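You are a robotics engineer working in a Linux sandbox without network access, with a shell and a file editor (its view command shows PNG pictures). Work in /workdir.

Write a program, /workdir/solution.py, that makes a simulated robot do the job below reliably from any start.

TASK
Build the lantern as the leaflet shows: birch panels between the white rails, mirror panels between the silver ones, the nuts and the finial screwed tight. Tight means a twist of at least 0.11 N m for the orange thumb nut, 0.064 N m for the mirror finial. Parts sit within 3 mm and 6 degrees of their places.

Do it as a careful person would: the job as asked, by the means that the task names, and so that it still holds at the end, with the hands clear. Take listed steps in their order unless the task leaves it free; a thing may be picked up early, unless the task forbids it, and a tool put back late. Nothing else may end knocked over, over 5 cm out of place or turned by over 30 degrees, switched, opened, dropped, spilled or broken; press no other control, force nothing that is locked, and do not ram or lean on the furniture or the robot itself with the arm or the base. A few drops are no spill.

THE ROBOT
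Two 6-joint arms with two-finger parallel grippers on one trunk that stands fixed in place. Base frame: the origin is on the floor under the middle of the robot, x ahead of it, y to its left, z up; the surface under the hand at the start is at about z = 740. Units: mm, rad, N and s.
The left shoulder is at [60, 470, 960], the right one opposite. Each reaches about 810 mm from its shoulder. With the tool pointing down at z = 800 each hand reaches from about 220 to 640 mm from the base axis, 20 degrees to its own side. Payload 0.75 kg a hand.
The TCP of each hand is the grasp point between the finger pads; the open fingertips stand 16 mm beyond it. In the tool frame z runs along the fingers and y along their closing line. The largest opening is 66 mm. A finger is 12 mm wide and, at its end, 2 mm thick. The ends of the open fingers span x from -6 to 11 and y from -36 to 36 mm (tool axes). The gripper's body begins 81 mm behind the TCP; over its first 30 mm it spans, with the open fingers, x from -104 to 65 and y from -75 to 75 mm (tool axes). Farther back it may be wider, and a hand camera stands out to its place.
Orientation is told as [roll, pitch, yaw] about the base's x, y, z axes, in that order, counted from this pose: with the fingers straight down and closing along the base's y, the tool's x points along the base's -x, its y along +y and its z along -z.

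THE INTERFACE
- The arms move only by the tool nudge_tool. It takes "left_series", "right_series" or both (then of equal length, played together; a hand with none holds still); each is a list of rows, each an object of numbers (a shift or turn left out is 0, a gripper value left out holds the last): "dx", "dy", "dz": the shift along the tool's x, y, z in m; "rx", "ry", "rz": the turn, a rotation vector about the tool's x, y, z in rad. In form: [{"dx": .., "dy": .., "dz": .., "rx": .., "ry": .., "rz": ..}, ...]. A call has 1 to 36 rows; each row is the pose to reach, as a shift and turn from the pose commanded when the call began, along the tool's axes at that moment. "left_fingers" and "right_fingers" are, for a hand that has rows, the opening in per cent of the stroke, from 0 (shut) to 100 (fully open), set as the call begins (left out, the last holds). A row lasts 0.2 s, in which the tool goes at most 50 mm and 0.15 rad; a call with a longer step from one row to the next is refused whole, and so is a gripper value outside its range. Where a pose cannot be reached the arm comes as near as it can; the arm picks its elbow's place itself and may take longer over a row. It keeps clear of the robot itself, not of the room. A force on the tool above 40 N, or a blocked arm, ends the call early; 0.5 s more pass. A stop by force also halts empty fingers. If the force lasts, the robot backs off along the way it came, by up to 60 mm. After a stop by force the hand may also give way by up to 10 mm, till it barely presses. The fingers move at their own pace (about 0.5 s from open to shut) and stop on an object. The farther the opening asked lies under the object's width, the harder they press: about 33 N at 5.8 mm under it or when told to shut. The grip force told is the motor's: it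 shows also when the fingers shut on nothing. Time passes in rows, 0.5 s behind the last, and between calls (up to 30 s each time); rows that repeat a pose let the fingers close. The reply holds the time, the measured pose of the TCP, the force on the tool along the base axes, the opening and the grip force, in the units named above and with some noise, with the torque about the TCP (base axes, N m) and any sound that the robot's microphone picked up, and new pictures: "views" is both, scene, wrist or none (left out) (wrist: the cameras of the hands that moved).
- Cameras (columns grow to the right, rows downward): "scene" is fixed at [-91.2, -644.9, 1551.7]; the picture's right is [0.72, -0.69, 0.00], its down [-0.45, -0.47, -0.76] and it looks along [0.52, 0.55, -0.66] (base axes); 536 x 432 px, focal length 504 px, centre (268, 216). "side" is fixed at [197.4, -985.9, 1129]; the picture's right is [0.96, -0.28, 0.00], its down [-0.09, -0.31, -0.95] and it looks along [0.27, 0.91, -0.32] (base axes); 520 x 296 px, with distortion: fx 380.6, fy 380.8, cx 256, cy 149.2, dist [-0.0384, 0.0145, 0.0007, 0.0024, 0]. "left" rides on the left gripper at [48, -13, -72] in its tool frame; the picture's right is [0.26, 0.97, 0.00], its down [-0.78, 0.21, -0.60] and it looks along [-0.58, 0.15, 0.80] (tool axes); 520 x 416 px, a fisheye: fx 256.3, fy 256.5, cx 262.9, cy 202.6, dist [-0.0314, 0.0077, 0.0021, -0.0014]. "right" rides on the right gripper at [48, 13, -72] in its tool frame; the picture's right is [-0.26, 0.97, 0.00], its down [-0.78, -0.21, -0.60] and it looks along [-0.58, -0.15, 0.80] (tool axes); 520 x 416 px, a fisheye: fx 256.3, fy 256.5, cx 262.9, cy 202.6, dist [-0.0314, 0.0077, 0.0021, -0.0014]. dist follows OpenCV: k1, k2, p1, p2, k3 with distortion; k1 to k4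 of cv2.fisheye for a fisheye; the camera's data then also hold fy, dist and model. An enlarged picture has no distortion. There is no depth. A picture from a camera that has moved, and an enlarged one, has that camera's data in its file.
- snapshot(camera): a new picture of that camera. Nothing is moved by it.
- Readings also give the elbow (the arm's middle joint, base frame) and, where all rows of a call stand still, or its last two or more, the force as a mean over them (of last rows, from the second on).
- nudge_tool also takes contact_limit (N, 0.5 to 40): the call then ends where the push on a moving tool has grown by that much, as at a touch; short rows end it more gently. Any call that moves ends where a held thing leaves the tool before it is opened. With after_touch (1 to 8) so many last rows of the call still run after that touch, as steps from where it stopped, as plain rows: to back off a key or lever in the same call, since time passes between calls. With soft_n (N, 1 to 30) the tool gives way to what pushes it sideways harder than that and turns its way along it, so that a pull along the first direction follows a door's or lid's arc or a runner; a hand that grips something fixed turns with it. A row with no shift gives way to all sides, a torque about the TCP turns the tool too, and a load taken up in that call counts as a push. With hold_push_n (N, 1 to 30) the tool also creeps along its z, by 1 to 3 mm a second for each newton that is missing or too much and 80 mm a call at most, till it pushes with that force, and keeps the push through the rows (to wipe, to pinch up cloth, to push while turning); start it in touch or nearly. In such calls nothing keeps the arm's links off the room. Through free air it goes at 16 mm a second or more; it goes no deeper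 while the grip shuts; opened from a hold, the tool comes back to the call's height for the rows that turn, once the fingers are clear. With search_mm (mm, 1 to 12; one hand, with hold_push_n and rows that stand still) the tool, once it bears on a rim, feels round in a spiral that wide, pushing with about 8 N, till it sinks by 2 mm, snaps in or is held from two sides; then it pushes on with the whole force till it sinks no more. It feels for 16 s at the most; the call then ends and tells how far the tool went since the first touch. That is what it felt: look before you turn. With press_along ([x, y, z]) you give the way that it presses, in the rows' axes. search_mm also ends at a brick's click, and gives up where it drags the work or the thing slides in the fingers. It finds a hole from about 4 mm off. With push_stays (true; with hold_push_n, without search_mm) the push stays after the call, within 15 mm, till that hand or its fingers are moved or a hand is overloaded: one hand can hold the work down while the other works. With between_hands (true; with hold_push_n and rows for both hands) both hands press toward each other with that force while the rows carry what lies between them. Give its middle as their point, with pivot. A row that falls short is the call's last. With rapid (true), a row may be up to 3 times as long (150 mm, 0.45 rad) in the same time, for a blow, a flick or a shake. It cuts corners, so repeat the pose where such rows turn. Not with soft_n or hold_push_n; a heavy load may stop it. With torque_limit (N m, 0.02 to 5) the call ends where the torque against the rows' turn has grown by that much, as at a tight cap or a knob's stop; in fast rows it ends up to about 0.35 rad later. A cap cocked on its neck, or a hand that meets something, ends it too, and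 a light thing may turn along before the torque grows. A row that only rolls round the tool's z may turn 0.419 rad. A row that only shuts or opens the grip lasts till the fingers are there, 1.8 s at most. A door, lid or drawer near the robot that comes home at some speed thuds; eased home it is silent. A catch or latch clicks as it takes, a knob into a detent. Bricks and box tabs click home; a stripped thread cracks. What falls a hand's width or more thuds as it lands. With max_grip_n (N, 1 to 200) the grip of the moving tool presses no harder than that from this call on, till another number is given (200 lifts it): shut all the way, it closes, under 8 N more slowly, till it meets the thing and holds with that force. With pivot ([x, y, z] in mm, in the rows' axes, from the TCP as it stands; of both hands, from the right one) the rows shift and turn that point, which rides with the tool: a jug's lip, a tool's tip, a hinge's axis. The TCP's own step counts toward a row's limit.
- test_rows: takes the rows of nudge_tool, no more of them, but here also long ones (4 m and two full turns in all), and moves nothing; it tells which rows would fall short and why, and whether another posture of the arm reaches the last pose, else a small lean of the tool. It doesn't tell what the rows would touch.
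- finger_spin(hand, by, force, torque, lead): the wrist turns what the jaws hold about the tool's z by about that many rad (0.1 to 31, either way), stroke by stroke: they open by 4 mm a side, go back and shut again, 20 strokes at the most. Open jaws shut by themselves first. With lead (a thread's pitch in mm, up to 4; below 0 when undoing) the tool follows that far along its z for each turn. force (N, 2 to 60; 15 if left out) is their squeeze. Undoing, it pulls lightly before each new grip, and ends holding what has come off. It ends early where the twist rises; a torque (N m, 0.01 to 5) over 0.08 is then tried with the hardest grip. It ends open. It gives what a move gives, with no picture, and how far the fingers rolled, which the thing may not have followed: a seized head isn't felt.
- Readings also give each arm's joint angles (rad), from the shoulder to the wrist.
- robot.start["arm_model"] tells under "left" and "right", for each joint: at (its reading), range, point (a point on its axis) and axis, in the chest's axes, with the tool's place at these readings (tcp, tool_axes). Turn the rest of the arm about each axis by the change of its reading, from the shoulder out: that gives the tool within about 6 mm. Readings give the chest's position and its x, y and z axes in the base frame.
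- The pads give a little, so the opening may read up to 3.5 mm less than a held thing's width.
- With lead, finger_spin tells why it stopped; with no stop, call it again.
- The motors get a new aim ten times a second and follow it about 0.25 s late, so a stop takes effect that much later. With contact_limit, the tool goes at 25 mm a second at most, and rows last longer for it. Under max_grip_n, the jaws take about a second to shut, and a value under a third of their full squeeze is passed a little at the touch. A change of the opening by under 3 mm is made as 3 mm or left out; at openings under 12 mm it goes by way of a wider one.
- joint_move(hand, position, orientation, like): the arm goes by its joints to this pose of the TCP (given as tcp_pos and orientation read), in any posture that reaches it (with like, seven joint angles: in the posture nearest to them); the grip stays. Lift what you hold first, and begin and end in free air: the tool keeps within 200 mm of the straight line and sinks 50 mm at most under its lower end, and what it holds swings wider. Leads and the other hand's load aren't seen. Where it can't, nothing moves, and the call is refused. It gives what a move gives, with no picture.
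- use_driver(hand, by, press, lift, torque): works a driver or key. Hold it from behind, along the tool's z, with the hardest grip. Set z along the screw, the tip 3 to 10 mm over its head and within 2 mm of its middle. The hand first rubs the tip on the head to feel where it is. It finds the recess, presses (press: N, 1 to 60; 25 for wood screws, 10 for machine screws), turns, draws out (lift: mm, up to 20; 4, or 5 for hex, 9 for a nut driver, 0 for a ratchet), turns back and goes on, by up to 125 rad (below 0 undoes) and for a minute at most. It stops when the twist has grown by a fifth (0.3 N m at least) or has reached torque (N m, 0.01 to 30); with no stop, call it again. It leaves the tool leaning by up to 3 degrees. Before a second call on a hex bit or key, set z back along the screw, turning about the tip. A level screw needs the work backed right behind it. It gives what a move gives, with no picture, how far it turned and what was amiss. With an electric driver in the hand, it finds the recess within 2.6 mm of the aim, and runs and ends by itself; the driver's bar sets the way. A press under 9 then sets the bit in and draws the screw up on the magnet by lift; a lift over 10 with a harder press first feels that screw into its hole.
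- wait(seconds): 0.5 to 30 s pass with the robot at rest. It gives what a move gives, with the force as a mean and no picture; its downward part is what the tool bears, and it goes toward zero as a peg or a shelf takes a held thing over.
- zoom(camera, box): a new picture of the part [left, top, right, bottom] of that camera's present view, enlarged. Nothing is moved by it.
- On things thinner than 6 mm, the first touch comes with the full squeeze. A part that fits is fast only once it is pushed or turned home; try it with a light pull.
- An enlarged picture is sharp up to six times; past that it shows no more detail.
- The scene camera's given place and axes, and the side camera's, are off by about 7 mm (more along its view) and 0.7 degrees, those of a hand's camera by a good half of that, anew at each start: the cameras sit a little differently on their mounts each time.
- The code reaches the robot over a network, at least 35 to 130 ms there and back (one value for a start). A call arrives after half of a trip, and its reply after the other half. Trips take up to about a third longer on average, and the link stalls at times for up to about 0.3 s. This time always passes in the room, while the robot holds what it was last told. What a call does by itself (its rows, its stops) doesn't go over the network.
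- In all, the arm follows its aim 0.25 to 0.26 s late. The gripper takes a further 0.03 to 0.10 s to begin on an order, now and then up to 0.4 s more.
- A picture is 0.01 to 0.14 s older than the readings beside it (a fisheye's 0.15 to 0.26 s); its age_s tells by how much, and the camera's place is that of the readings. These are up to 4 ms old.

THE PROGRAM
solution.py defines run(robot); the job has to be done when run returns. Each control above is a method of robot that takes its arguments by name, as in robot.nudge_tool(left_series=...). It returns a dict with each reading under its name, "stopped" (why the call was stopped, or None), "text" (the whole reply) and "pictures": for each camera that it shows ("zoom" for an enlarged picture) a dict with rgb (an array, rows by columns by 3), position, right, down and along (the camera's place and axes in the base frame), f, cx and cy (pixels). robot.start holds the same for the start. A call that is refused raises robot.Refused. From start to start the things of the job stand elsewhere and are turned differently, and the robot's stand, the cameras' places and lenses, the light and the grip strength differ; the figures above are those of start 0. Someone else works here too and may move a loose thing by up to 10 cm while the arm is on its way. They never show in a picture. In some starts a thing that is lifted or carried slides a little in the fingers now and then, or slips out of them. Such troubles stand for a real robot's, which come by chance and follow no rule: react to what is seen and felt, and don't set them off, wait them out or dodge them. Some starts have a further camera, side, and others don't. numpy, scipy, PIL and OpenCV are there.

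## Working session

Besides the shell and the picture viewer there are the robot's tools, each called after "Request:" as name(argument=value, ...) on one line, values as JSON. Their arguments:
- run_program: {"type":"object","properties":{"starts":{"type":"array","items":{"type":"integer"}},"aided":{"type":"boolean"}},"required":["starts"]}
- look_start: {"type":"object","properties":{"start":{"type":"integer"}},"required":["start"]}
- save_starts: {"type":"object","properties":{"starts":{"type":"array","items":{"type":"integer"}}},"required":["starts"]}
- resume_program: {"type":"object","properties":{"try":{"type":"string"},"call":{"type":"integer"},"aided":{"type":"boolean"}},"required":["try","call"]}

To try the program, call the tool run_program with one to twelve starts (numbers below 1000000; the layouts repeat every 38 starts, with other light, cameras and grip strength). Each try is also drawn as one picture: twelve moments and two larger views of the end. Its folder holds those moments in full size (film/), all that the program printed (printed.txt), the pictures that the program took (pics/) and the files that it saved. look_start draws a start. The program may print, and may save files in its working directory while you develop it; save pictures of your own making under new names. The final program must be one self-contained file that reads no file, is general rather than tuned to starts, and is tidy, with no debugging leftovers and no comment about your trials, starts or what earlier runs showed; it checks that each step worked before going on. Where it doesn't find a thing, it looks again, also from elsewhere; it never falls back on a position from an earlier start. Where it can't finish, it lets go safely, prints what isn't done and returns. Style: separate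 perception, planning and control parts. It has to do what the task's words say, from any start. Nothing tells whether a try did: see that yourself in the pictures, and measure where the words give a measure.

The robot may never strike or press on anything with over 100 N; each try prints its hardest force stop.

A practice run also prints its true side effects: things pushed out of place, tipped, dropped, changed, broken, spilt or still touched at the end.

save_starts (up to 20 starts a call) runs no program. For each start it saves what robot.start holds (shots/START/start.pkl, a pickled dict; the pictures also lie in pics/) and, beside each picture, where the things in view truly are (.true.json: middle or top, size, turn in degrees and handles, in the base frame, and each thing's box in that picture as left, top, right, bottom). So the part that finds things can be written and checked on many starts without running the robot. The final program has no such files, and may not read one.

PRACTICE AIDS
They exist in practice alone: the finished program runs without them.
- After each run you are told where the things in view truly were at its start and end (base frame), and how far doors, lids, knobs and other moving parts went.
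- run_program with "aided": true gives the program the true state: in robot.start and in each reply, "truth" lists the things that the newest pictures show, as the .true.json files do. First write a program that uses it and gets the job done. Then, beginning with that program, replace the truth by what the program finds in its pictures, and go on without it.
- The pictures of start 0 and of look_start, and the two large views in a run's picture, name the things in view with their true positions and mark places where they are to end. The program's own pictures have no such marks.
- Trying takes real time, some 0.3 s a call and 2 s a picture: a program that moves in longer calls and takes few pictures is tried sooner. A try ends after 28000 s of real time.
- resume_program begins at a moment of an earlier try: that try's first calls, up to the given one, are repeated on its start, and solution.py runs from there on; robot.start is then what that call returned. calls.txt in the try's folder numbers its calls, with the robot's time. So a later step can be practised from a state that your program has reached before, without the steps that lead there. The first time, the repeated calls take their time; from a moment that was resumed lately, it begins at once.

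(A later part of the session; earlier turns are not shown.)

```bash
cd /workdir && cat src/m_start.py src/n_look.py src/o_build.py
```

```text
# ======================================================================
# The job: getting one's bearings
# ======================================================================

MAT_LEVEL = 750.
# Swing, tilt and roll of the tool (degrees) and the camera's distance for the views of the base.
CALIBRATION_VIEWS = ((0, 15, 0, 250), (0, 15, 70, 230), (-10, 25, 130, 230), (35, 30, -20, 240),
                     (0, 15, -70, 230), (-35, 30, 20, 240), (0, 42, 0, 250))


class Bench:
    """Both arms, and what is known about the table."""

    def __init__(self, robot):
        self.link = Link(robot)
        self.world = World(Calibration(shift(450, 0, MAT_LEVEL)))
        self.arms = {side: Arm(self.link, side, self.world) for side in SIDES}
        self.arms["left"].other, self.arms["right"].other = self.arms["right"], self.arms["left"]

    @property
    def calibration(self):
        return self.world.calibration

    @staticmethod
    def high_posture(side, swing, reach, tilt):
        """A posture high over the table, swung from straight ahead toward the other arm."""
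        azimuth = SIGN[side] * swing * DEG
        place = SHOULDER[side] + [reach * np.cos(azimuth), reach * np.sin(azimuth), 50]
        return backward(side, shift(*place) @ lean(azimuth, tilt * DEG))

    def park(self, arm):
        arm.travel(self.high_posture(arm.side, 25, 330, 5))

    def go(self, arm, q, then=(), **options):
        """Takes an arm to a posture. The other gives way if it bars that, or the tool's poses after it."""
        room = arm.room()
        if any(room.crowded(tool) for tool in (self.calibration.tool(arm.side, q), *then)):
            self.park(arm.other)
        try:
            arm.travel(q, **options)
        except Blocked:
            self.park(arm.other)
            arm.travel(q, **options)

    def wake(self):
        for side, arm in self.arms.items():
            arm.drive.restart(self.high_posture(side, 25, 330, 5))

    def spot_base(self, arm):
        """Looks for the base from high up. Returns the view, and the base's pose in it."""
        for swing, reach, tilt in ((52, 520, 20), (35, 500, 15), (70, 540, 25), (50, 400, 10), (52, 600, 35)):
            arm.drive.follow([self.high_posture(arm.side, swing, reach, tilt)], opening=STROKE, rest=2)
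            view = arm.wide_view()
            view.cov = np.zeros((6, 6))
            base = find_base(view, 0.)
            if base is not None:
                return view, base
        raise Trouble("the base isn't to be seen")

    def adopt_base(self, view, base):
        """Makes the base's axes the world's, with the long rods where the model has them."""
        view = copy.copy(view)
        view.pose, view.blockers = inverse(base) @ view.pose, view.blockers.at(inverse(base))
        if long_rods_swapped([view]):
            base = base @ turn_z(60 * DEG)
        base = inverse(self.calibration.root) @ base
        self.world.calibration = Calibration(shift(*base[:2, 3], MAT_LEVEL) @ turn_z(heading(base[:2, 0])))

    def anchor(self, view, hiding=()):
        """Corrects a view's camera pose by the base in it, and learns from that. True if it could."""
        probe = view.among(*(thing.solids for thing in self.world.things[1:]), *hiding)
        probe.cov = np.zeros((6, 6))
        result = fit(BASE, np.eye(4), carry(view.pose, view.cov), [probe])
        note("anchor", view.side, result.match, result.count, to_twist(result.pose) / [1, 1, 1, DEG, DEG, DEG])
        if result.match < 0.5 or result.count < 50:
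            return False
        view.pose, view.blockers = inverse(result.pose) @ view.pose, view.blockers.at(inverse(result.pose))
        view.cov = carry(inverse(view.pose), result.cov)
        self.calibration.saw_base(view.side, view.q, view.pose,
                                  adjoint(view.pose).T @ result.information @ adjoint(view.pose))
        return True

    def calibrate(self, arm, first):
        """Shows an arm's camera the base from several sides. Returns those views."""
        view, base = self.spot_base(arm)
        camera = inverse(base) @ view.pose
        if first:
            self.adopt_base(view, base)
        expected = self.calibration.camera(arm.side, view.q)
        camera = min((turn_z(k * 60 * DEG) @ camera for k in range(6)), key=lambda pose: gap(pose, expected)[1])
        self.calibration.saw_base(arm.side, view.q, camera, np.linalg.inv(carry(inverse(camera), spread(0.6, 0.4))))
        views, pictures = [], []
        for swing, tilt, roll, distance in CALIBRATION_VIEWS:
            q = look_posture(arm.room(), (0, 0, PLATE_TOP), distance, *np.array([swing, tilt, roll]) * DEG)
            if q is not None:
                arm.travel(q, rest=1)
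                pictures.append(arm.wide_picture())
                view = arm.view_of(pictures[-1])
                if self.anchor(view):
                    views.append(view)
        mount = find_mount(arm.side, pictures) if len(views) >= 4 else None
        if mount is None:
            raise Trouble("the %s camera could not be calibrated" % arm.side)
        self.calibration.saw_fingers(arm.side, *mount)
        return views


# ======================================================================
# The job: looking for parts and at them
# ======================================================================

class Lookout(Bench):
    """Finds the parts, and measures them on the mat, in the hand and in their places."""

    SURVEY = {"right": ((-110, -30), (-110, -200), (-110, -380), (90, -380), (90, -200), (90, -30)),
              "left": ((-110, 30), (-110, 200), (-110, 350), (90, 350), (90, 200), (90, 30))}
    MAT = box((-190, 170), (-470, 410), (0,))

    def missing(self):
        things = self.world.things + [arm.load.thing for arm in self.arms.values() if arm.load]
        return Counter(KIT) - Counter(thing.kind for thing in things)

    def look_over(self, arm, spots, distance, swing=0.):
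        views = []
        for spot in spots:
            q = look_posture(arm.room(alone=True), spot, distance, swing, -5 * DEG)
            if q is not None:
                self.go(arm, q, opening=STROKE, rest=1)
                views.append(arm.wide_view().among(self.world.solids()))
        return views

    def take_stock(self, views, region):
        """Adds what is missing to the known things, as far as the views show it in a region."""
        keep("stock", views=views, region=region, wanted=self.missing(), root=self.calibration.root, truth=Dev.truth)
        for kind, pose in find_things(views, region, self.missing(), self.world.solids()):
            self.world.things.append(Thing(kind, pose))
            if kind in PANELS:
                self.world.things.append(Thing(HOLDER, pose, placed=True))
        note("missing", {kind.name: count for kind, count in self.missing().items()})

    def survey(self, views=()):
        """Looks over the whole mat, again from elsewhere while something is missing."""
        views = list(views)
        for distance, swing, offset in ((340, 0, 0), (270, 25, 45), (290, -25, -45)):
            for side, arm in self.arms.items():
                spots = [self.world.from_robot(ahead + offset / 2, aside + offset, 0) for ahead, aside in self.SURVEY[side]]
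                views += self.look_over(arm, spots, distance, swing * DEG)
            self.take_stock(views[-16:], apply(shift(*-self.calibration.root[:3, 3]) @ self.calibration.root, self.MAT))
            if not self.missing():
                break

    def search(self, place):
        """Looks for what is missing: round a place first, then everywhere."""
        arm = min(self.arms.values(), key=lambda arm: np.linalg.norm(place - self.calibration.shoulder(arm.side)))
        spots = corners(4, 80., 0.) + [*place[:2], 0]
        self.take_stock(self.look_over(arm, spots, 280.), box((-140, 140), (-140, 140), (0,)) + place)
        if self.missing():
            self.survey()

    def check_on(self, arm, thing):
        """Measures a loose part with the camera of the hand that is about to take it."""
        kind = thing.kind
        view = arm.close_view(apply(thing.pose, kind.skin * [1.1, 1.1, 1])).among(self.world.solids([thing]))
        turn = 2.5 / kind.radius / DEG if kind.folds else 0.01
        result = fit_seen(kind, thing.pose, spread((2.5, 2.5, 0.5), (0.2, 0.2, turn)), view)
        note("seen", kind.name, result.match, result.count, tw(inverse(thing.pose) @ result.pose))
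        keep("seen", views=[view], kind=kind, pose=result.pose, guess=thing.pose)
        if result.match < 0.5 or result.count < 20:
            raise Lost(thing, "the %s isn't where it was" % kind.name)
        thing.pose = levelled(result.pose)

    def anchored_view(self, arm, points, hiding):
        """An enlarged view of some points, with its camera's pose taken from a view of the base."""
        whole = arm.close_view(prism(6, PLATE_RADIUS, PLATE_TOP, RAIL_TOP))
        self.anchor(whole, hiding)
        view = arm.close_view(points)
        view.blockers = view.blockers.at(whole.pose @ inverse(view.pose))
        view.pose, view.cov = whole.pose, whole.cov
        return view.among(self.world.solids())

    def _refit_load(self, arm, views, slide, turn):
        kind = arm.load.thing.kind
        cov = carry(inverse(arm.load.in_hand) @ shift(*PAD), spread(slide, turn))
        result = fit(kind, arm.held, cov, views)
        note("held", kind.name, len(views), result.match, result.count, result.pose[:3, 3] - arm.held[:3, 3], tw(inverse(arm.held) @ result.pose)[3:], np.sqrt(np.diag(result.cov))[:3])
        keep("held", views=views, kind=kind, pose=result.pose, guess=arm.held, cov=cov)
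        if result.match < 0.5 or result.count < 15:
            return False
        arm.load = arm.load._replace(in_hand=inverse(arm.tool) @ result.pose)
        return True

    def check_load(self, arm):
        """Measures how a part sits in the hand, with that hand's camera."""
        view = arm.close_view(apply(arm.held, arm.load.thing.kind.skin * [1.2, 1.2, 1])).among(self.world.solids())
        view.cov = spread(0.1, 0.05)
        if not any(self._refit_load(arm, [view], (slide, 0.6, slide), (2, turn, 1.5)) for slide, turn in ((2, 3), (6, 12))):
            raise Trouble("the %s can't be made out in the hand" % arm.load.thing.kind.name)

    def check_aim(self, arm):
        """Measures where a held part is over the base, with both cameras."""
        kind = arm.load.thing.kind
        points, hiding = apply(arm.held, kind.skin * [1.2, 1.2, 1]), [kind.solids.at(arm.held).grown(2)]
        views = [self.anchored_view(looker, points, hiding) for looker in (arm, arm.other)]
        if not self._refit_load(arm, views, 1.2, 1.5):
            self.check_load(arm)

    def check_place(self, kind, pose):
        """Measures a part that has been put in a place. Returns its pose, or None if it isn't about there."""
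        points = apply(pose, kind.skin * [1.2, 1.2, 1.1])
        views = [self.anchored_view(arm, points, [kind.solids.at(pose).grown(2)]) for arm in self.arms.values()]
        result = fit(kind, pose, spread((1, 1, 3), (1.5, 1.5, 1.5 if kind.folds else 0.01)), views)
        note("placed", kind.name, result.match, result.count, tw(inverse(pose) @ result.pose), np.sqrt(np.diag(result.cov))[:3])
        keep("placed", views=views, kind=kind, pose=result.pose, guess=pose)
        return result.pose if result.match > 0.45 else None


# ======================================================================
# The job: taking parts and putting them in their places
# ======================================================================

class Builder(Lookout):
    """Works through the leaflet."""

    TRIES = 8
    HOVER, PROBE, CAUGHT = 4., 4.5, 1.2
    PECKS = ((0, 0), (0, 0), (1, 0), (-1, 0), (0, 1), (0, -1))

    def __init__(self, robot):
        super().__init__(robot)
        self.todo = []

    def prepare(self):
        self.wake()
        views = []
        for side in ("right", "left"):
            views += self.calibrate(self.arms[side], first=not views)
            self.park(self.arms[side])
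        steps = leaflet(white_sides(views))
        self.todo = [seat for step in steps for seat in
                     sorted(step, key=lambda seat: -seat.pose[:3, 3] @ self.world.from_robot(1, 0, 0))]
        self.survey(views[::4])

    def build(self):
        while self.todo:
            self.fill(self.todo[0])
            self.todo.pop(0)

    def fill(self, seat):
        """Brings a part to its seat, trying again after what goes wrong."""
        for _ in range(self.TRIES):
            checkpoint(self, seat.kind.name)
            try:
                if self.advance(seat):
                    return
            except Trouble as trouble:
                note("TROUBLE", trouble)
                self.recover(trouble)
        raise Trouble("the %s could not be put in its place" % seat.kind.name)

    def recover(self, trouble):
        for arm in self.arms.values():
            self.back_out(arm)
        if isinstance(trouble, Lost):
            if trouble.thing in self.world.things:
                self.world.things.remove(trouble.thing)
            self.search(trouble.thing.pose[:3, 3])

    def back_out(self, arm):
        """Takes a hand straight up from wherever it is."""
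        arm.drive.relax()
        arm.drive.follow(arm.room(alone=True).climb(arm.drive.goal, arm.drive.opening, arm.load), speed=60., free=False)

    def advance(self, seat):
        """One move toward filling a seat. True if it is filled."""
        arm = next((arm for arm in self.arms.values() if arm.load), None)
        if arm:
            places = [seat] + stopovers(self.world, seat.kind)
        else:
            if not self.world.loose(seat.kind):
                self.survey()
            move = plan_next(self.world, seat)
            note("PLAN", seat.kind.name, move.take.side, move.cost, np.arccos(-move.take.tool[2, 2]) / DEG, move.place is seat, move.place.pose[:3, 3])
            arm, places = self.take(move), [move.place]
        thing = arm.load.thing
        place = self.put(arm, places)
        thing.placed = place is seat
        return thing.placed

    def take(self, move):
        """Picks a part up. Returns the arm that holds it."""
        thing, arm, width = move.thing, self.arms[move.take.side], move.take.grasp.width
        planned, rise = thing.pose, pickup(thing.kind, thing.pose).way[-1][1]
        above = shift(z=min(rise, 50)) @ move.take.tool
        self.go(arm, arm.readings(above), [move.take.tool], opening=STROKE, rest=1)
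        self.check_on(arm, thing)
        tool = thing.pose @ inverse(planned) @ move.take.tool
        if gap(tool, move.take.tool)[0] > 8:
            raise Trouble("the %s has moved" % thing.kind.name)
        arm.drive.work_fingers(min(STROKE, width + PLAY_TO_TAKE))
        arm.glide(shift(z=min(rise, 50) - 8) @ tool, shift(z=5) @ tool, speed=45.)
        arm.aim(PAD, apply(tool, PAD), 0.8, tries=3)
        in_hand = inverse(tool) @ thing.pose
        arm.grip()
        note("gripped", arm.drive.opening, tw(inverse(tool) @ arm.tool), self.link.reply[arm.side + "_finger_force"])
        if not max(1., width - 4.5) < arm.drive.opening < width + 3:
            arm.let_go(min(STROKE, width + PLAY_TO_TAKE))
            raise Lost(thing, "the fingers missed the %s" % thing.kind.name)
        self.world.things.remove(thing)
        arm.load = Load(thing, in_hand, width)
        arm.glide(shift(z=rise) @ tool, speed=45., free=False)
        return arm

    def put(self, arm, places):
        """Puts what a hand holds at the first of some places that it can reach. Returns that place."""
        thing = arm.load.thing
        for _ in range(3):
            place, put = plan_put(self.world, arm.side, arm.load, places)
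            way = [along(put.pose, *step) @ put.pose for step in reversed(place.way)]
            tools = [arm.holding(pose) for pose in way + [put.pose]]
            if place.mouth:
                self.watch(arm, place, tools)
            self.go(arm, arm.readings(tools[0]), tools, rest=1)
            self.check_load(arm)
            if gap(arm.holding(put.pose), put.tool)[0] < 5:
                break
        if place.mouth:
            self.watch(arm, place, tools)
            self.engage(arm, place, put.pose, way)
        self.lower(arm, put.pose)
        thing.pose = levelled(arm.held, 0.) if place.mouth is None else put.pose
        self.release(arm, place)
        if place.mouth:
            seen = self.check_place(thing.kind, put.pose)
        self.world.things.append(thing)
        return place

    def watch(self, arm, place, tools):
        """Sets the other arm's camera where it sees a part meet its place."""
        watcher, kind = arm.other, place.kind
        hands = [Hand(arm.side, arm.readings(tool), STROKE, arm.load) for tool in tools]
        room = self.world.room(watcher.side, hands + [arm.hand])
        meeting = shift(z=place.mouth - place.pose[2, 3] + self.HOVER)
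        points = apply(meeting @ tools[-1] @ arm.load.in_hand, kind.skin[kind.skin[:, 2] < 12])
        blockers = Solids.join([self.world.solids(), hand_solids(arm.side, arm.load.width).at(meeting @ tools[-1])])
        sight = points.mean(0) - (meeting @ tools[-1] @ self.calibration.mount[arm.side])[:3, 3]
        sight /= np.linalg.norm(sight)
        best = watch_posture(room, points, blockers, sight)
        if best is None:
            return
        camera = watcher.tool @ self.calibration.mount[watcher.side]
        ray = apply(inverse(camera), points.mean(0))
        stays = (room.clearance(watcher.tool, STROKE) > 15 and ray[1] < 0.25 * ray[2] and np.hypot(*ray[:2]) < 0.6 * ray[2]
                 and watch_merit(camera, points, blockers, sight) > best[0] - 0.3)
        note("watch", best[0], stays)
        if not stays:
            try:
                watcher.travel(best[1], opening=STROKE)
            except Blocked:
                self.park(watcher)

    def engage(self, arm, place, pose, way):
        """Brings a held part down its way till its place has caught it."""
        for here, there in zip(way, way[1:]):
            arm.glide(arm.holding(here), arm.holding(there), speed=60.)
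            arm.aim(arm.load.in_hand[:3, 3], there[:3, 3], 1., tries=2)
        hover = levelled(pose, place.mouth + self.HOVER + 2)
        for offset in self.PECKS:
            arm.glide(arm.holding(hover), speed=40., rest=1)
            self.check_aim(arm)
            if gap(arm.held, hover)[1] > 1 * DEG:
                arm.glide(arm.holding(hover), speed=40.)
            tip, target = arm.load.in_hand[:3, 3], apply(pose, (*offset, 0))[:2]
            arm.aim(tip, np.r_[target, place.mouth + self.HOVER], 0.6)
            arm.steer(tip, np.r_[target, place.mouth - self.PROBE], free=False)
            note("PECK", place.kind.name, offset, arm.held[:3, 3] - [*pose[:2, 3], place.mouth], tw(inverse(pose) @ arm.held)[3:])
            if arm.held[2, 3] < place.mouth - self.CAUGHT:
                return
        raise Trouble("the %s doesn't go into its place" % place.kind.name)

    def lower(self, arm, pose):
        """Lowers a held part, stage by stage, till it is pressed lightly on its seat."""
        end = pose[2, 3] - 3
        while True:
            height = max(end, arm.held[2, 3] - 28)
            arm.glide(arm.holding(levelled(pose, height)), speed=35., free=False)
            note("lower", height, arm.held[:3, 3] - pose[:3, 3], tw(inverse(pose) @ arm.held)[3:], self.link.reply[arm.side + "_force"])
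            if height == end or arm.held[2, 3] > height + 8:
                return

    def release(self, arm, place):
        arm.drive.relax()
        arm.let_go(min(STROKE, arm.load.width + PLAY_TO_LEAVE))
        arm.glide(shift(z=min(45., place.way[-1][1] + 15)) @ arm.goal, speed=50., rest=1)
        arm.drive.work_fingers(STROKE)
```

```bash
cd /workdir && cat dev/harness.py dev/e9.py dev/e10.py dev/lib.py; cat tmp/c1.py; cat tmp/layouts.json | head -c 1500
```

```text
# ---------------- development harness ----------------
import os, pickle, time, traceback, io, sys, json
cv2.setNumThreads(1)
np.set_printoptions(precision=2, suppress=True, linewidth=200)
START = int(os.getcwd().rsplit('start', 1)[1]) if 'start' in os.getcwd() else -1
class Dev:
    calls = 0; t = 0.; truth = None; t0 = time.time()
def note(*a):
    with open('log.txt', 'a') as f:
        f.write('%4d %6.1f ' % (Dev.calls, Dev.t) + ' '.join('%.2f' % x if isinstance(x, (float, np.floating)) else str(x) for x in a) + '\n')
class Pick(pickle.Pickler):
    def persistent_id(s, o):
        if isinstance(o, Spy): return '@robot'
        if isinstance(o, (type, Model)) or callable(o):
            for k, v in globals().items():
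                if v is o and (not isinstance(o, type) or o.__module__ == __name__): return k
class Unpick(pickle.Unpickler):
    def persistent_load(s, k): return Dev.robot if k == '@robot' else globals()[k]
def dump(name, obj):
    with open(name, 'wb') as f: Pick(f).dump(obj)
def undump(name):
    with open(name, 'rb') as f: return Unpick(f).load()
def keep(tag, **k):
    with open('keep.pkl', 'ab') as f: Pick(f).dump(dict(k, tag=tag, call=Dev.calls))
def kept(run):
    out = []
    with open(run + '/keep.pkl', 'rb') as f:
        while f.peek(1): out.append(Unpick(f).load())
    return out
def _slim(self):
    d = dict(self.__dict__); d['rgb'] = cv2.imencode('.png', np.rint(self.rgb).clip(0, 255).astype(np.uint8), [cv2.IMWRITE_PNG_COMPRESSION, 1])[1]; return d
def _fat(self, d):
    self.__dict__.update(d); self.rgb = cv2.imdecode(d['rgb'], 1).astype(np.float32)
View.__getstate__, View.__setstate__ = _slim, _fat
View.__copy__ = lambda self: (v := object.__new__(View), v.__dict__.update(self.__dict__))[0]
class Spy:
    def __init__(s, robot):
        s.r = robot; s.start = robot.start; s.Refused = robot.Refused; Dev.robot = s; Dev.truth = robot.start.get('truth')
    def __getattr__(s, n):
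        def f(**a):
            Dev.calls += 1
            r = getattr(s.r, n)(**a); Dev.t = r.get('t', Dev.t); Dev.truth = r.get('truth') or Dev.truth
            extra = [l for l in r['text'].split('\n') if not l.startswith(('t:', 'left_', 'right_', 'chest', 'left joints', 'right joints'))]
            if n not in ('zoom', 'snapshot') and (extra or r['stopped']): note('TEXT', n, r['stopped'], ' | '.join(extra)[:600])
            with open('calls.pkl', 'ab') as g: pickle.dump((Dev.calls, n, a, {k: v for k, v in r.items() if k not in ('pictures', 'text')}), g)
            return r
        return f
Dev.robot = None
def checkpoint(obj, name=''):
    dump('cp%04d.pkl' % Dev.calls, obj); note('CHECKPOINT', name, 'cpu', time.process_time(), 'wall', time.time() - Dev.t0)
def resumed(robot):
    if robot.start['t'] < 0.5: return None
    path = open('/workdir/tmp/resume.txt').read().strip()
    Dev.calls = int(path[-8:-4]); obj = undump(path); note('RESUMED', path)
    return obj
def truth(bench, name):
    return [(apply(bench.calibration.root, t['centre']), t) for t in Dev.truth if name in t['name']]
def run(robot):
    robot = Spy(robot)
    try: main(robot)
    except Exception:
        note(traceback.format_exc()); print(traceback.format_exc()[-400:])
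    note('END cpu', time.process_time(), 'wall', time.time() - Dev.t0)
def tw(p): return to_twist(p) / [1, 1, 1, DEG, DEG, DEG]
def main(robot):
    b = resumed(robot)
    if b is None: b = Builder(robot); b.prepare()
    stop = {0: BIRCH}.get(START, POST)
    n = 0
    while b.todo and n < 3:
        b.fill(b.todo[0]); b.todo.pop(0); n += 1
    checkpoint(b, 'end')
def main(robot):
    b = Bench(robot); b.wake(); rng = np.random.default_rng(START)
    for side in SIDES:
        d = b.arms[side].drive
        q0 = b.high_posture(side, 20, (560, 650)[START // 2 % 2], 22); d.follow([q0]); E = np.eye(6)
        def raw(cmds):
            a = forward(side, d.command); d._nudge([to_twist(inverse(a) @ forward(side, c)) for c in cmds]); d.command = cmds[-1]
        def lag(): return (d.q - d.command - Play.SAG * weight_torques(side, d.q)) * 1e3
        def elbow(values):
            raw([d.command * (1 - E[2]) + E[2] * (v - (Play.SAG * weight_torques(side, q0))[2]) for v in values])
        for k in range(64):
            policy = 'ABCDEFGH'[k % 8]; before = d.q; l0 = lag()
            step = rng.choice([3, 5, 8, 12]) * 1e-3 * (np.sign(q0[2] - before[2]) if abs(q0[2] - before[2]) > .01 else rng.choice([-1, 1])); s = np.sign(step); goal = before[2] + step
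            now = d.command[2] + (Play.SAG * weight_torques(side, q0))[2]
            if policy == 'A': elbow([goal + s * 6e-3])
            if policy == 'B': elbow(np.linspace(now, goal + s * 7e-3, 5)[1:])
            if policy == 'C': elbow([goal - .03] * 2 + list(np.linspace(goal - .01, goal + 7e-3, 4)))
            if policy == 'D': elbow([goal - .03] * 2 + [goal + 7e-3])
            if policy == 'E': elbow([goal - .03] * 2 + list(np.linspace(goal - .008, goal + 7e-3, 8)))
            if policy == 'F': elbow([goal + s * 16e-3, goal + s * 4e-3])
            if policy == 'G': elbow([goal + w * 1e-3 for w in (-25, 22, -19, 16, -13, 10, -7, 0)])
            if policy == 'H':
                raw([d.command - E[1] * v for v in (.03, .05, .06)]); raw([d.command + E[1] * v for v in (.025, .035, .04)])
                before = d.q; l0 = lag(); centre = k // 8 % 2
                base = d.command + E[2] * l0[2] * 1e-3 * centre
                raw([base + E[1] * v for v in (.004, .01, .016, .02)]); note('H', side, centre, l0, (d.q - before) * 1e3); continue
            note(policy, side, step * 1e3, l0[2], (d.q[2] - goal) * 1e3, (d.q - before) * 1e3)
import glob,pickle,time,sys,os
SRC=''.join(open(f).read() for f in sorted(glob.glob('/workdir/src/[a-z]_*.py')))
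for a in sys.argv[1:]:
    if a.startswith('SCALE='): SRC=SRC.replace('SCALE = 1.008',a)
open('/workdir/tmp/all.py','w').write(SRC)
exec(compile(SRC,'/workdir/tmp/all.py','exec'))
np.set_printoptions(precision=2,suppress=True,linewidth=170)
from PIL import Image
sys.path.insert(0,'/workdir')
from mont import mont
def oldload(path):
    L=pickle.load(open(path+'/log.pkl','rb'))
    for e in L:
        for p in (e['reply'].get('pictures') or {}).values(): p['rgb']=cv2.imdecode(p['rgb'],1)
    return L
def draw(view,model,pose,sc=1.,im=None,col=(255,0,0),gamma=1.):
    if im is None: im=cv2.resize((255*(view.rgb/255)**gamma).clip(0,255).astype(np.uint8),None,fx=sc,fy=sc,interpolation=cv2.INTER_CUBIC)
    if model is None: return im
    E=visible_edges(model,pose,view)
    for u in (view.pixels(apply(inverse(view.pose)@pose,E[:,:3]))+.5)*sc-.5:
        cv2.circle(im,(int(u[0]*16),int(u[1]*16)),10,col,-1,cv2.LINE_AA,4)
    return im
def sheet(ims,cols=3,sc=1,out='/workdir/tmp/a.png'): mont([Image.fromarray(i) for i in ims],out,cols,sc)
exec(open('/workdir/dev/harness.py').read())
def note(*a): print(' '.join('%.2f' % x if isinstance(x, (float, np.floating)) else str(x) for x in a))
np.set_printoptions(precision=2,suppress=True,linewidth=170)
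def calls(run):
    out=[]
    with open(run+'/calls.pkl','rb') as f:
        while f.peek(1): out.append(pickle.load(f))
    return out
def replay(run):
    """(call, side, joint command path, q reading, reply, args)"""
    aim={}; out=[]; L=Link.__new__(Link)
    for n,name,a,r in calls(run):
        if name=='joint_move':
            ro,p,y=a['orientation']; s=a['hand']; aim[s]=shift(*a['position'])@turn_z(y)@turn_y(p)@turn_x(ro)@TOOL_DOWN
            L.reply=r; out.append((n,s,np.array([backward(s,aim[s])]),L.joints(s),r,a))
        if name=='nudge_tool':
            for s in SIDES:
                if s+'_series' in a and s in aim:
                    P=[aim[s]@from_twist(np.array([w[k] for k in ('dx','dy','dz','rx','ry','rz')])*[1e3,1e3,1e3,1,1,1]) for w in a[s+'_series']]
                    aim[s]=P[-1]; L.reply=r; Q=[backward(s,p) for p in P]
                    if all(q is not None for q in Q): out.append((n,s,np.array(Q),L.joints(s),r,a))
    return out
def scatter(x,y,xl,yl,title='',col=None,size=(380,260),grid=5,lines=False):
    im=np.full((size[1],size[0],3),255,np.uint8); f=lambda a,b:(int((a-xl[0])/(xl[1]-xl[0])*size[0]),int((yl[1]-b)/(yl[1]-yl[0])*size[1]))
    gx,gy=grid if isinstance(grid,tuple) else (grid,grid)
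    for g in np.arange(np.ceil(xl[0]/gx)*gx,xl[1],gx): cv2.line(im,f(g,yl[0]),f(g,yl[1]),(0,0,0) if abs(g)<1e-9 else (220,220,220))
    for g in np.arange(np.ceil(yl[0]/gy)*gy,yl[1],gy): cv2.line(im,f(xl[0],g),f(xl[1],g),(0,0,0) if abs(g)<1e-9 else (220,220,220))
    for k,(a,b) in enumerate(zip(x,y)):
        cv2.circle(im,f(a,b),2,(255,0,0) if col is None else col[k],-1)
        if lines and k: cv2.line(im,f(x[k-1],y[k-1]),f(a,b),(150,150,150))
    cv2.putText(im,title,(3,12),0,.4,(0,0,0)); cv2.rectangle(im,(0,0),(size[0]-1,size[1]-1),(0,0,0)); return im
exec(open('/workdir/dev/lib.py').read())
import json
LAY=json.load(open('/workdir/tmp/layouts.json'))
def report(s,T,cal):
    o,L=LAY[str(s)]; base=np.array([440.7+o[0],-14.3+o[1]]); R=cal.root[:3,:3]
    P=np.array([p[:2] for v in L.values() for p in v]); out=[]
    for k,p in T:
        x=(R.T@p[:3,3])[:2]+base; d=P-x; d=d[np.linalg.norm(d,axis=1).argmin()]
        out.append('%s(%.1f,%.1f)'%(k.name[:2],*d) if np.linalg.norm(d)<20 else k.name[:2])
    print(s,len(T),*out)
_n=note
for s in [int(a) for a in sys.argv[1].split(',')]:
    run='/workdir/runs/011_start%d'%s; K=[e for e in kept(run) if e['tag']=='stock'][0]; V=K['views']
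    b=undump(sorted(glob.glob(run+'/cp*'))[0]); b.world.things=b.world.things[:1]; cal=b.calibration
    note=lambda *a:None
    report(s,find_things(V,K['region'],Counter(KIT),BASE.solids),cal)
    note=_n if len(sys.argv)>2 else note
    for v in V[4:]:
        w=copy.copy(v); w.pose=cal.camera(v.side,v.q); w.cov=cal.camera_cov(v.side,v.q); w.blockers=fingers(66).at(cal.tool(v.side,v.q)); b.anchor(w)
    for v in V:
        p=cal.camera(v.side,v.q); v.blockers=v.blockers.at(p@inverse(v.pose)); v.pose=p; v.cov=cal.camera_cov(v.side,v.q)
    note=lambda *a:None
    report(s,find_things(V,K['region'],Counter(KIT),BASE.solids),cal)
{"0": [[0, 0], {"battery candle": [[299.0, -51.0, 45.0]], "silver post": [[315.0, 135.0, -90.0], [315.0, 215.0, -90.0], [315.0, 295.0, -90.0], [375.0, 175.0, -90.0], [375.0, 255.0, -90.0], [375.0, 335.0, -90.0]], "birch panel": [[470.0, 145.0, -90.0], [470.0, 235.0, -90.0], [470.0, 325.0, -90.0]], "mirror panel": [[555.0, 185.0, -90.0], [555.0, 275.0, -90.0], [555.0, 365.0, -90.0]], "top frame": [[461.0, -408.0, 102.0]], "lantern roof": [[504.0, -227.0, -132.0]], "orange thumb nut": [[315.0, -255.0, -90.0]]}], "1": [[0, -50], {"battery candle": [[574.0, -39.0, -161.0]], "silver post": [[315.0, 85.0, -90.0], [315.0, 165.0, -90.0], [315.0, 245.0, -90.0], [375.0, 125.0, -90.0], [375.0, 205.0, -90.0], [375.0, 285.0, -90.0]], "birch panel": [[470.0, 95.0, -90.0], [470.0, 185.0, -90.0], [470.0, 275.0, -90.0]], "mirror panel": [[555.0, 135.0, -90.0], [555.0, 225.0, -90.0], [555.0, 315.0, -90.0]], "top frame": [[498.0, -470.0, 15.0]], "lantern roof": [[478.0, -236.0, -170.0]], "orange thumb nut": [[315.0, -305.0, -90.0]]}], "2": [[50, 0], {"battery candle": [[456.0, -163.0, 77.0]], "silver post": [[365.0, 135.0, -90.0], [365.0, 215.0, -90.0], [365.0, 295.0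, -90.0], [425.0, 175.0, -90.0], [425.0, 255.0, -90.0], [425.0, 335.0, -90.0]], "birch panel": [[520.0, 145.0, -90.0], [520.0, 235.0, -90.0], [520.0, 325.0, -90.0]], "mirror panel": [[605.0, 185.0, -90.0], [605.0, 275.0, -90.0], [605.0, 365.0, -90.0]], "top frame": [[565.0, -422.0, 99.0]], "lantern roof": [[578.0, -230.0, -32.0]], "
```

```bash
cd /workdir && ls runs | tail -20; ls runs/011_start0 | head -30; cat runs/011_start0/log.txt | cut -c1-220 | tail -60
```

```text
008_start0
008_start114
008_start38
008_start76
009_start0
009_start114
009_start38
009_start76
010_start0
010_start114
010_start38
010_start76
011_start0
011_start1
011_start3
011_start9
012_start0
012_start1
012_start2
012_start3
calls.pkl
calls.txt
cp0063.pkl
cp0105.pkl
cp0139.pkl
cp0171.pkl
film
film.png
keep.pkl
log.txt
pics
printed.txt
solution.py
 104  157.2 anchor right 0.88 388 [-0.47 -0.26  0.3  -0.03  0.04  0.06]
 105  157.2 placed candle 0.88 129 [ 0.34  0.04  1.86 -0.1   0.03 -0.  ] [0.1  0.11 0.12]
 105  157.2 CHECKPOINT post cpu 30.21 wall 328.30
 105  157.2 PLAN post right 0.68 30.00 True [ -0.   -65.13  14.  ]
 106  160.8 travel left 4 2.77 True
 107  163.2 travel right 8 4.43 True
 108  163.2 seen post 0.74 114 [ 0.43 -0.73  1.21 -0.02 -0.11 -0.  ]
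 111  167.5 steer right [-0.18  0.01 -1.  ] [-0.31  1.11  1.02 -0.23 -4.8   3.4 ]
 112  168.5 gripped 14.30 [0.72 0.27 0.89 0.33 0.22 0.02] 32.80
 113  170.7 watch 2.84 False
 114  175.1 travel left 3 9.12 True
 115  179.9 travel left 3 7.09 True
 116  182.7 travel right 9 5.25 True
 117  182.7 held post 1 0.91 57 [0.4  0.24 1.08] [ 0.19 -0.03  0.04] [0.24 0.18 0.36]
 117  182.7 watch 2.84 False
 118  186.1 travel left 3 7.43 True
 120  187.7 anchor right 0.89 193 [-0.75 -0.91 -0.29 -0.07  0.08 -0.  ]
 122  187.7 anchor left 0.73 168 [-0.37  0.7   0.12  0.03  0.02 -0.06]
 123  187.7 held post 2 0.89 127 [0.44 0.65 0.02] [0.11 0.02 0.  ] [0.12 0.1  0.14]
 124  189.2 steer right [ 0.28  0.66 -0.35] [ 1.16  0.24  0.89 -0.7  -5.68  1.04]
 125  190.0 steer right [-0.24 -0.5  -0.41] [ 0.77  0.83 -0.42 -5.03 -5.1   1.32]
 126  191.5 steer right [ 0.62 -0.15  1.06] [ 0.01  0.03 -2.99 -4.73 -4.    0.24]
 126  191.5 PECK post (0, 0) [ 0.62 -0.15 -3.44] [-0.1   0.68  0.07]
 127  193.3 lower 94.65 [ 0.88 -0.16 82.48] [-0.28  0.23  0.14] [0.9, 1.1, 3.4]
 128  195.0 lower 68.48 [ 1.31 -0.21 56.25] [-0.23  0.02  0.3 ] [0.1, 2.0, 3.7]
 129  196.8 lower 42.25 [ 1.59  0.05 29.3 ] [-0.01 -0.23  0.3 ] [1.8, 2.6, 2.9]
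 130  198.5 lower 15.30 [2.07 0.56 2.98] [ 0.08 -0.04  0.31] [1.1, 1.5, 3.2]
 131  199.7 lower 11.00 [ 3.18 -0.06  0.84] [ 0.22 -0.47  0.16] [0.5, -0.4, 11.5]
 136  204.4 anchor left 0.67 136 [-0.58 -0.15 -0.16  0.06  0.05  0.07]
 138  204.4 anchor right 0.73 215 [-0.03 -0.37  0.25 -0.13 -0.02  0.13]
 139  204.4 placed post 0.76 199 [ 0.56  0.3   1.59  0.11 -0.03 -0.  ] [0.13 0.09 0.13]
 139  204.4 CHECKPOINT post cpu 32.53 wall 441.09
 139  204.4 PLAN post left 0.85 20.00 True [ 56.4  -32.56  14.  ]
 140  209.2 travel left 5 7.04 True
 141  209.2 seen post 0.84 114 [-0.46 -1.07 -0.63 -0.24  0.22 -0.  ]
 144  213.4 steer left [ 0.81 -0.82  1.55] [-3.19 -4.76  2.19  3.72 -7.66 -2.27]
 145  214.4 steer left [ 1.09  0.1  -1.4 ] [-2.29  3.45 -0.25  3.63 -7.75 -2.62]
 146  215.3 steer left [0.19 0.15 0.02] [ 0.52  0.36 -0.64  2.09 -5.23  2.36]
 147  216.3 gripped 14.70 [-0.28  0.06 -0.71 -0.13  0.31  0.01] 32.90
 148  218.4 watch 2.65 False
 149  221.3 travel right 6 8.43 True
 150  224.6 travel left 14 2.64 True
 151  224.6 held post 1 0.77 92 [-1.2  -2.01 -1.06] [-1.43 -0.08 -0.1 ] [0.2  0.22 0.35]
 151  224.6 watch 2.66 True
 153  226.4 anchor left 0.76 306 [ 0.43 -0.96  0.32 -0.08  0.01  0.21]
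 155  226.4 anchor right 0.62 293 [ 1.05  0.97  0.71  0.05 -0.16  0.33]
 156  226.4 held post 2 0.83 161 [-0.61  0.02 -0.81] [ 0.24  0.17 -0.01] [0.09 0.1  0.11]
 157  227.9 steer left [-0.03  0.5  -1.8 ] [ 0.21  2.49  0.67 -0.61 -0.31 -1.36]
 158  228.9 steer left [ 0.31 -0.6   1.88] [ 0.07  0.4  -6.71 -2.5   4.81 -0.82]
 159  229.8 steer left [-0.66 -1.7   1.36] [ 0.14 -2.4   1.73 -2.53 -2.36  0.78]
 160  230.8 steer left [0.33 1.04 0.26] [-0.2   2.08 -5.93 -2.09  6.78  0.89]
 161  232.1 steer left [ 0.16  0.66 -2.71] [ 0.58  1.04  6.58 -3.37  1.65  1.23]
 161  232.1 PECK post (0, 0) [ 0.16  0.66 -7.21] [ 1.12  0.45 -0.02]
 162  234.1 lower 29.65 [ 0.6   0.9  16.12] [ 0.14 -0.18  0.3 ] [12.5, -13.7, -1.6]
 163  235.7 lower 11.00 [-0.13 -0.95  0.88] [-0.35 -0.41  0.22] [5.4, -5.6, 11.2]
 168  240.4 anchor left 0.73 295 [ 0.56 -0.54 -0.01 -0.01  0.02  0.17]
 170  240.4 anchor right 0.59 284 [ 0.51  0.2   0.02  0.06 -0.04  0.12]
 171  240.4 placed post 0.79 222 [-0.01  0.63  1.62 -0.15  0.09 -0.  ] [0.09 0.1  0.11]
 171  240.4 CHECKPOINT end cpu 34.45 wall 521.59
 171  240.4 END cpu 34.45 wall 521.59
```

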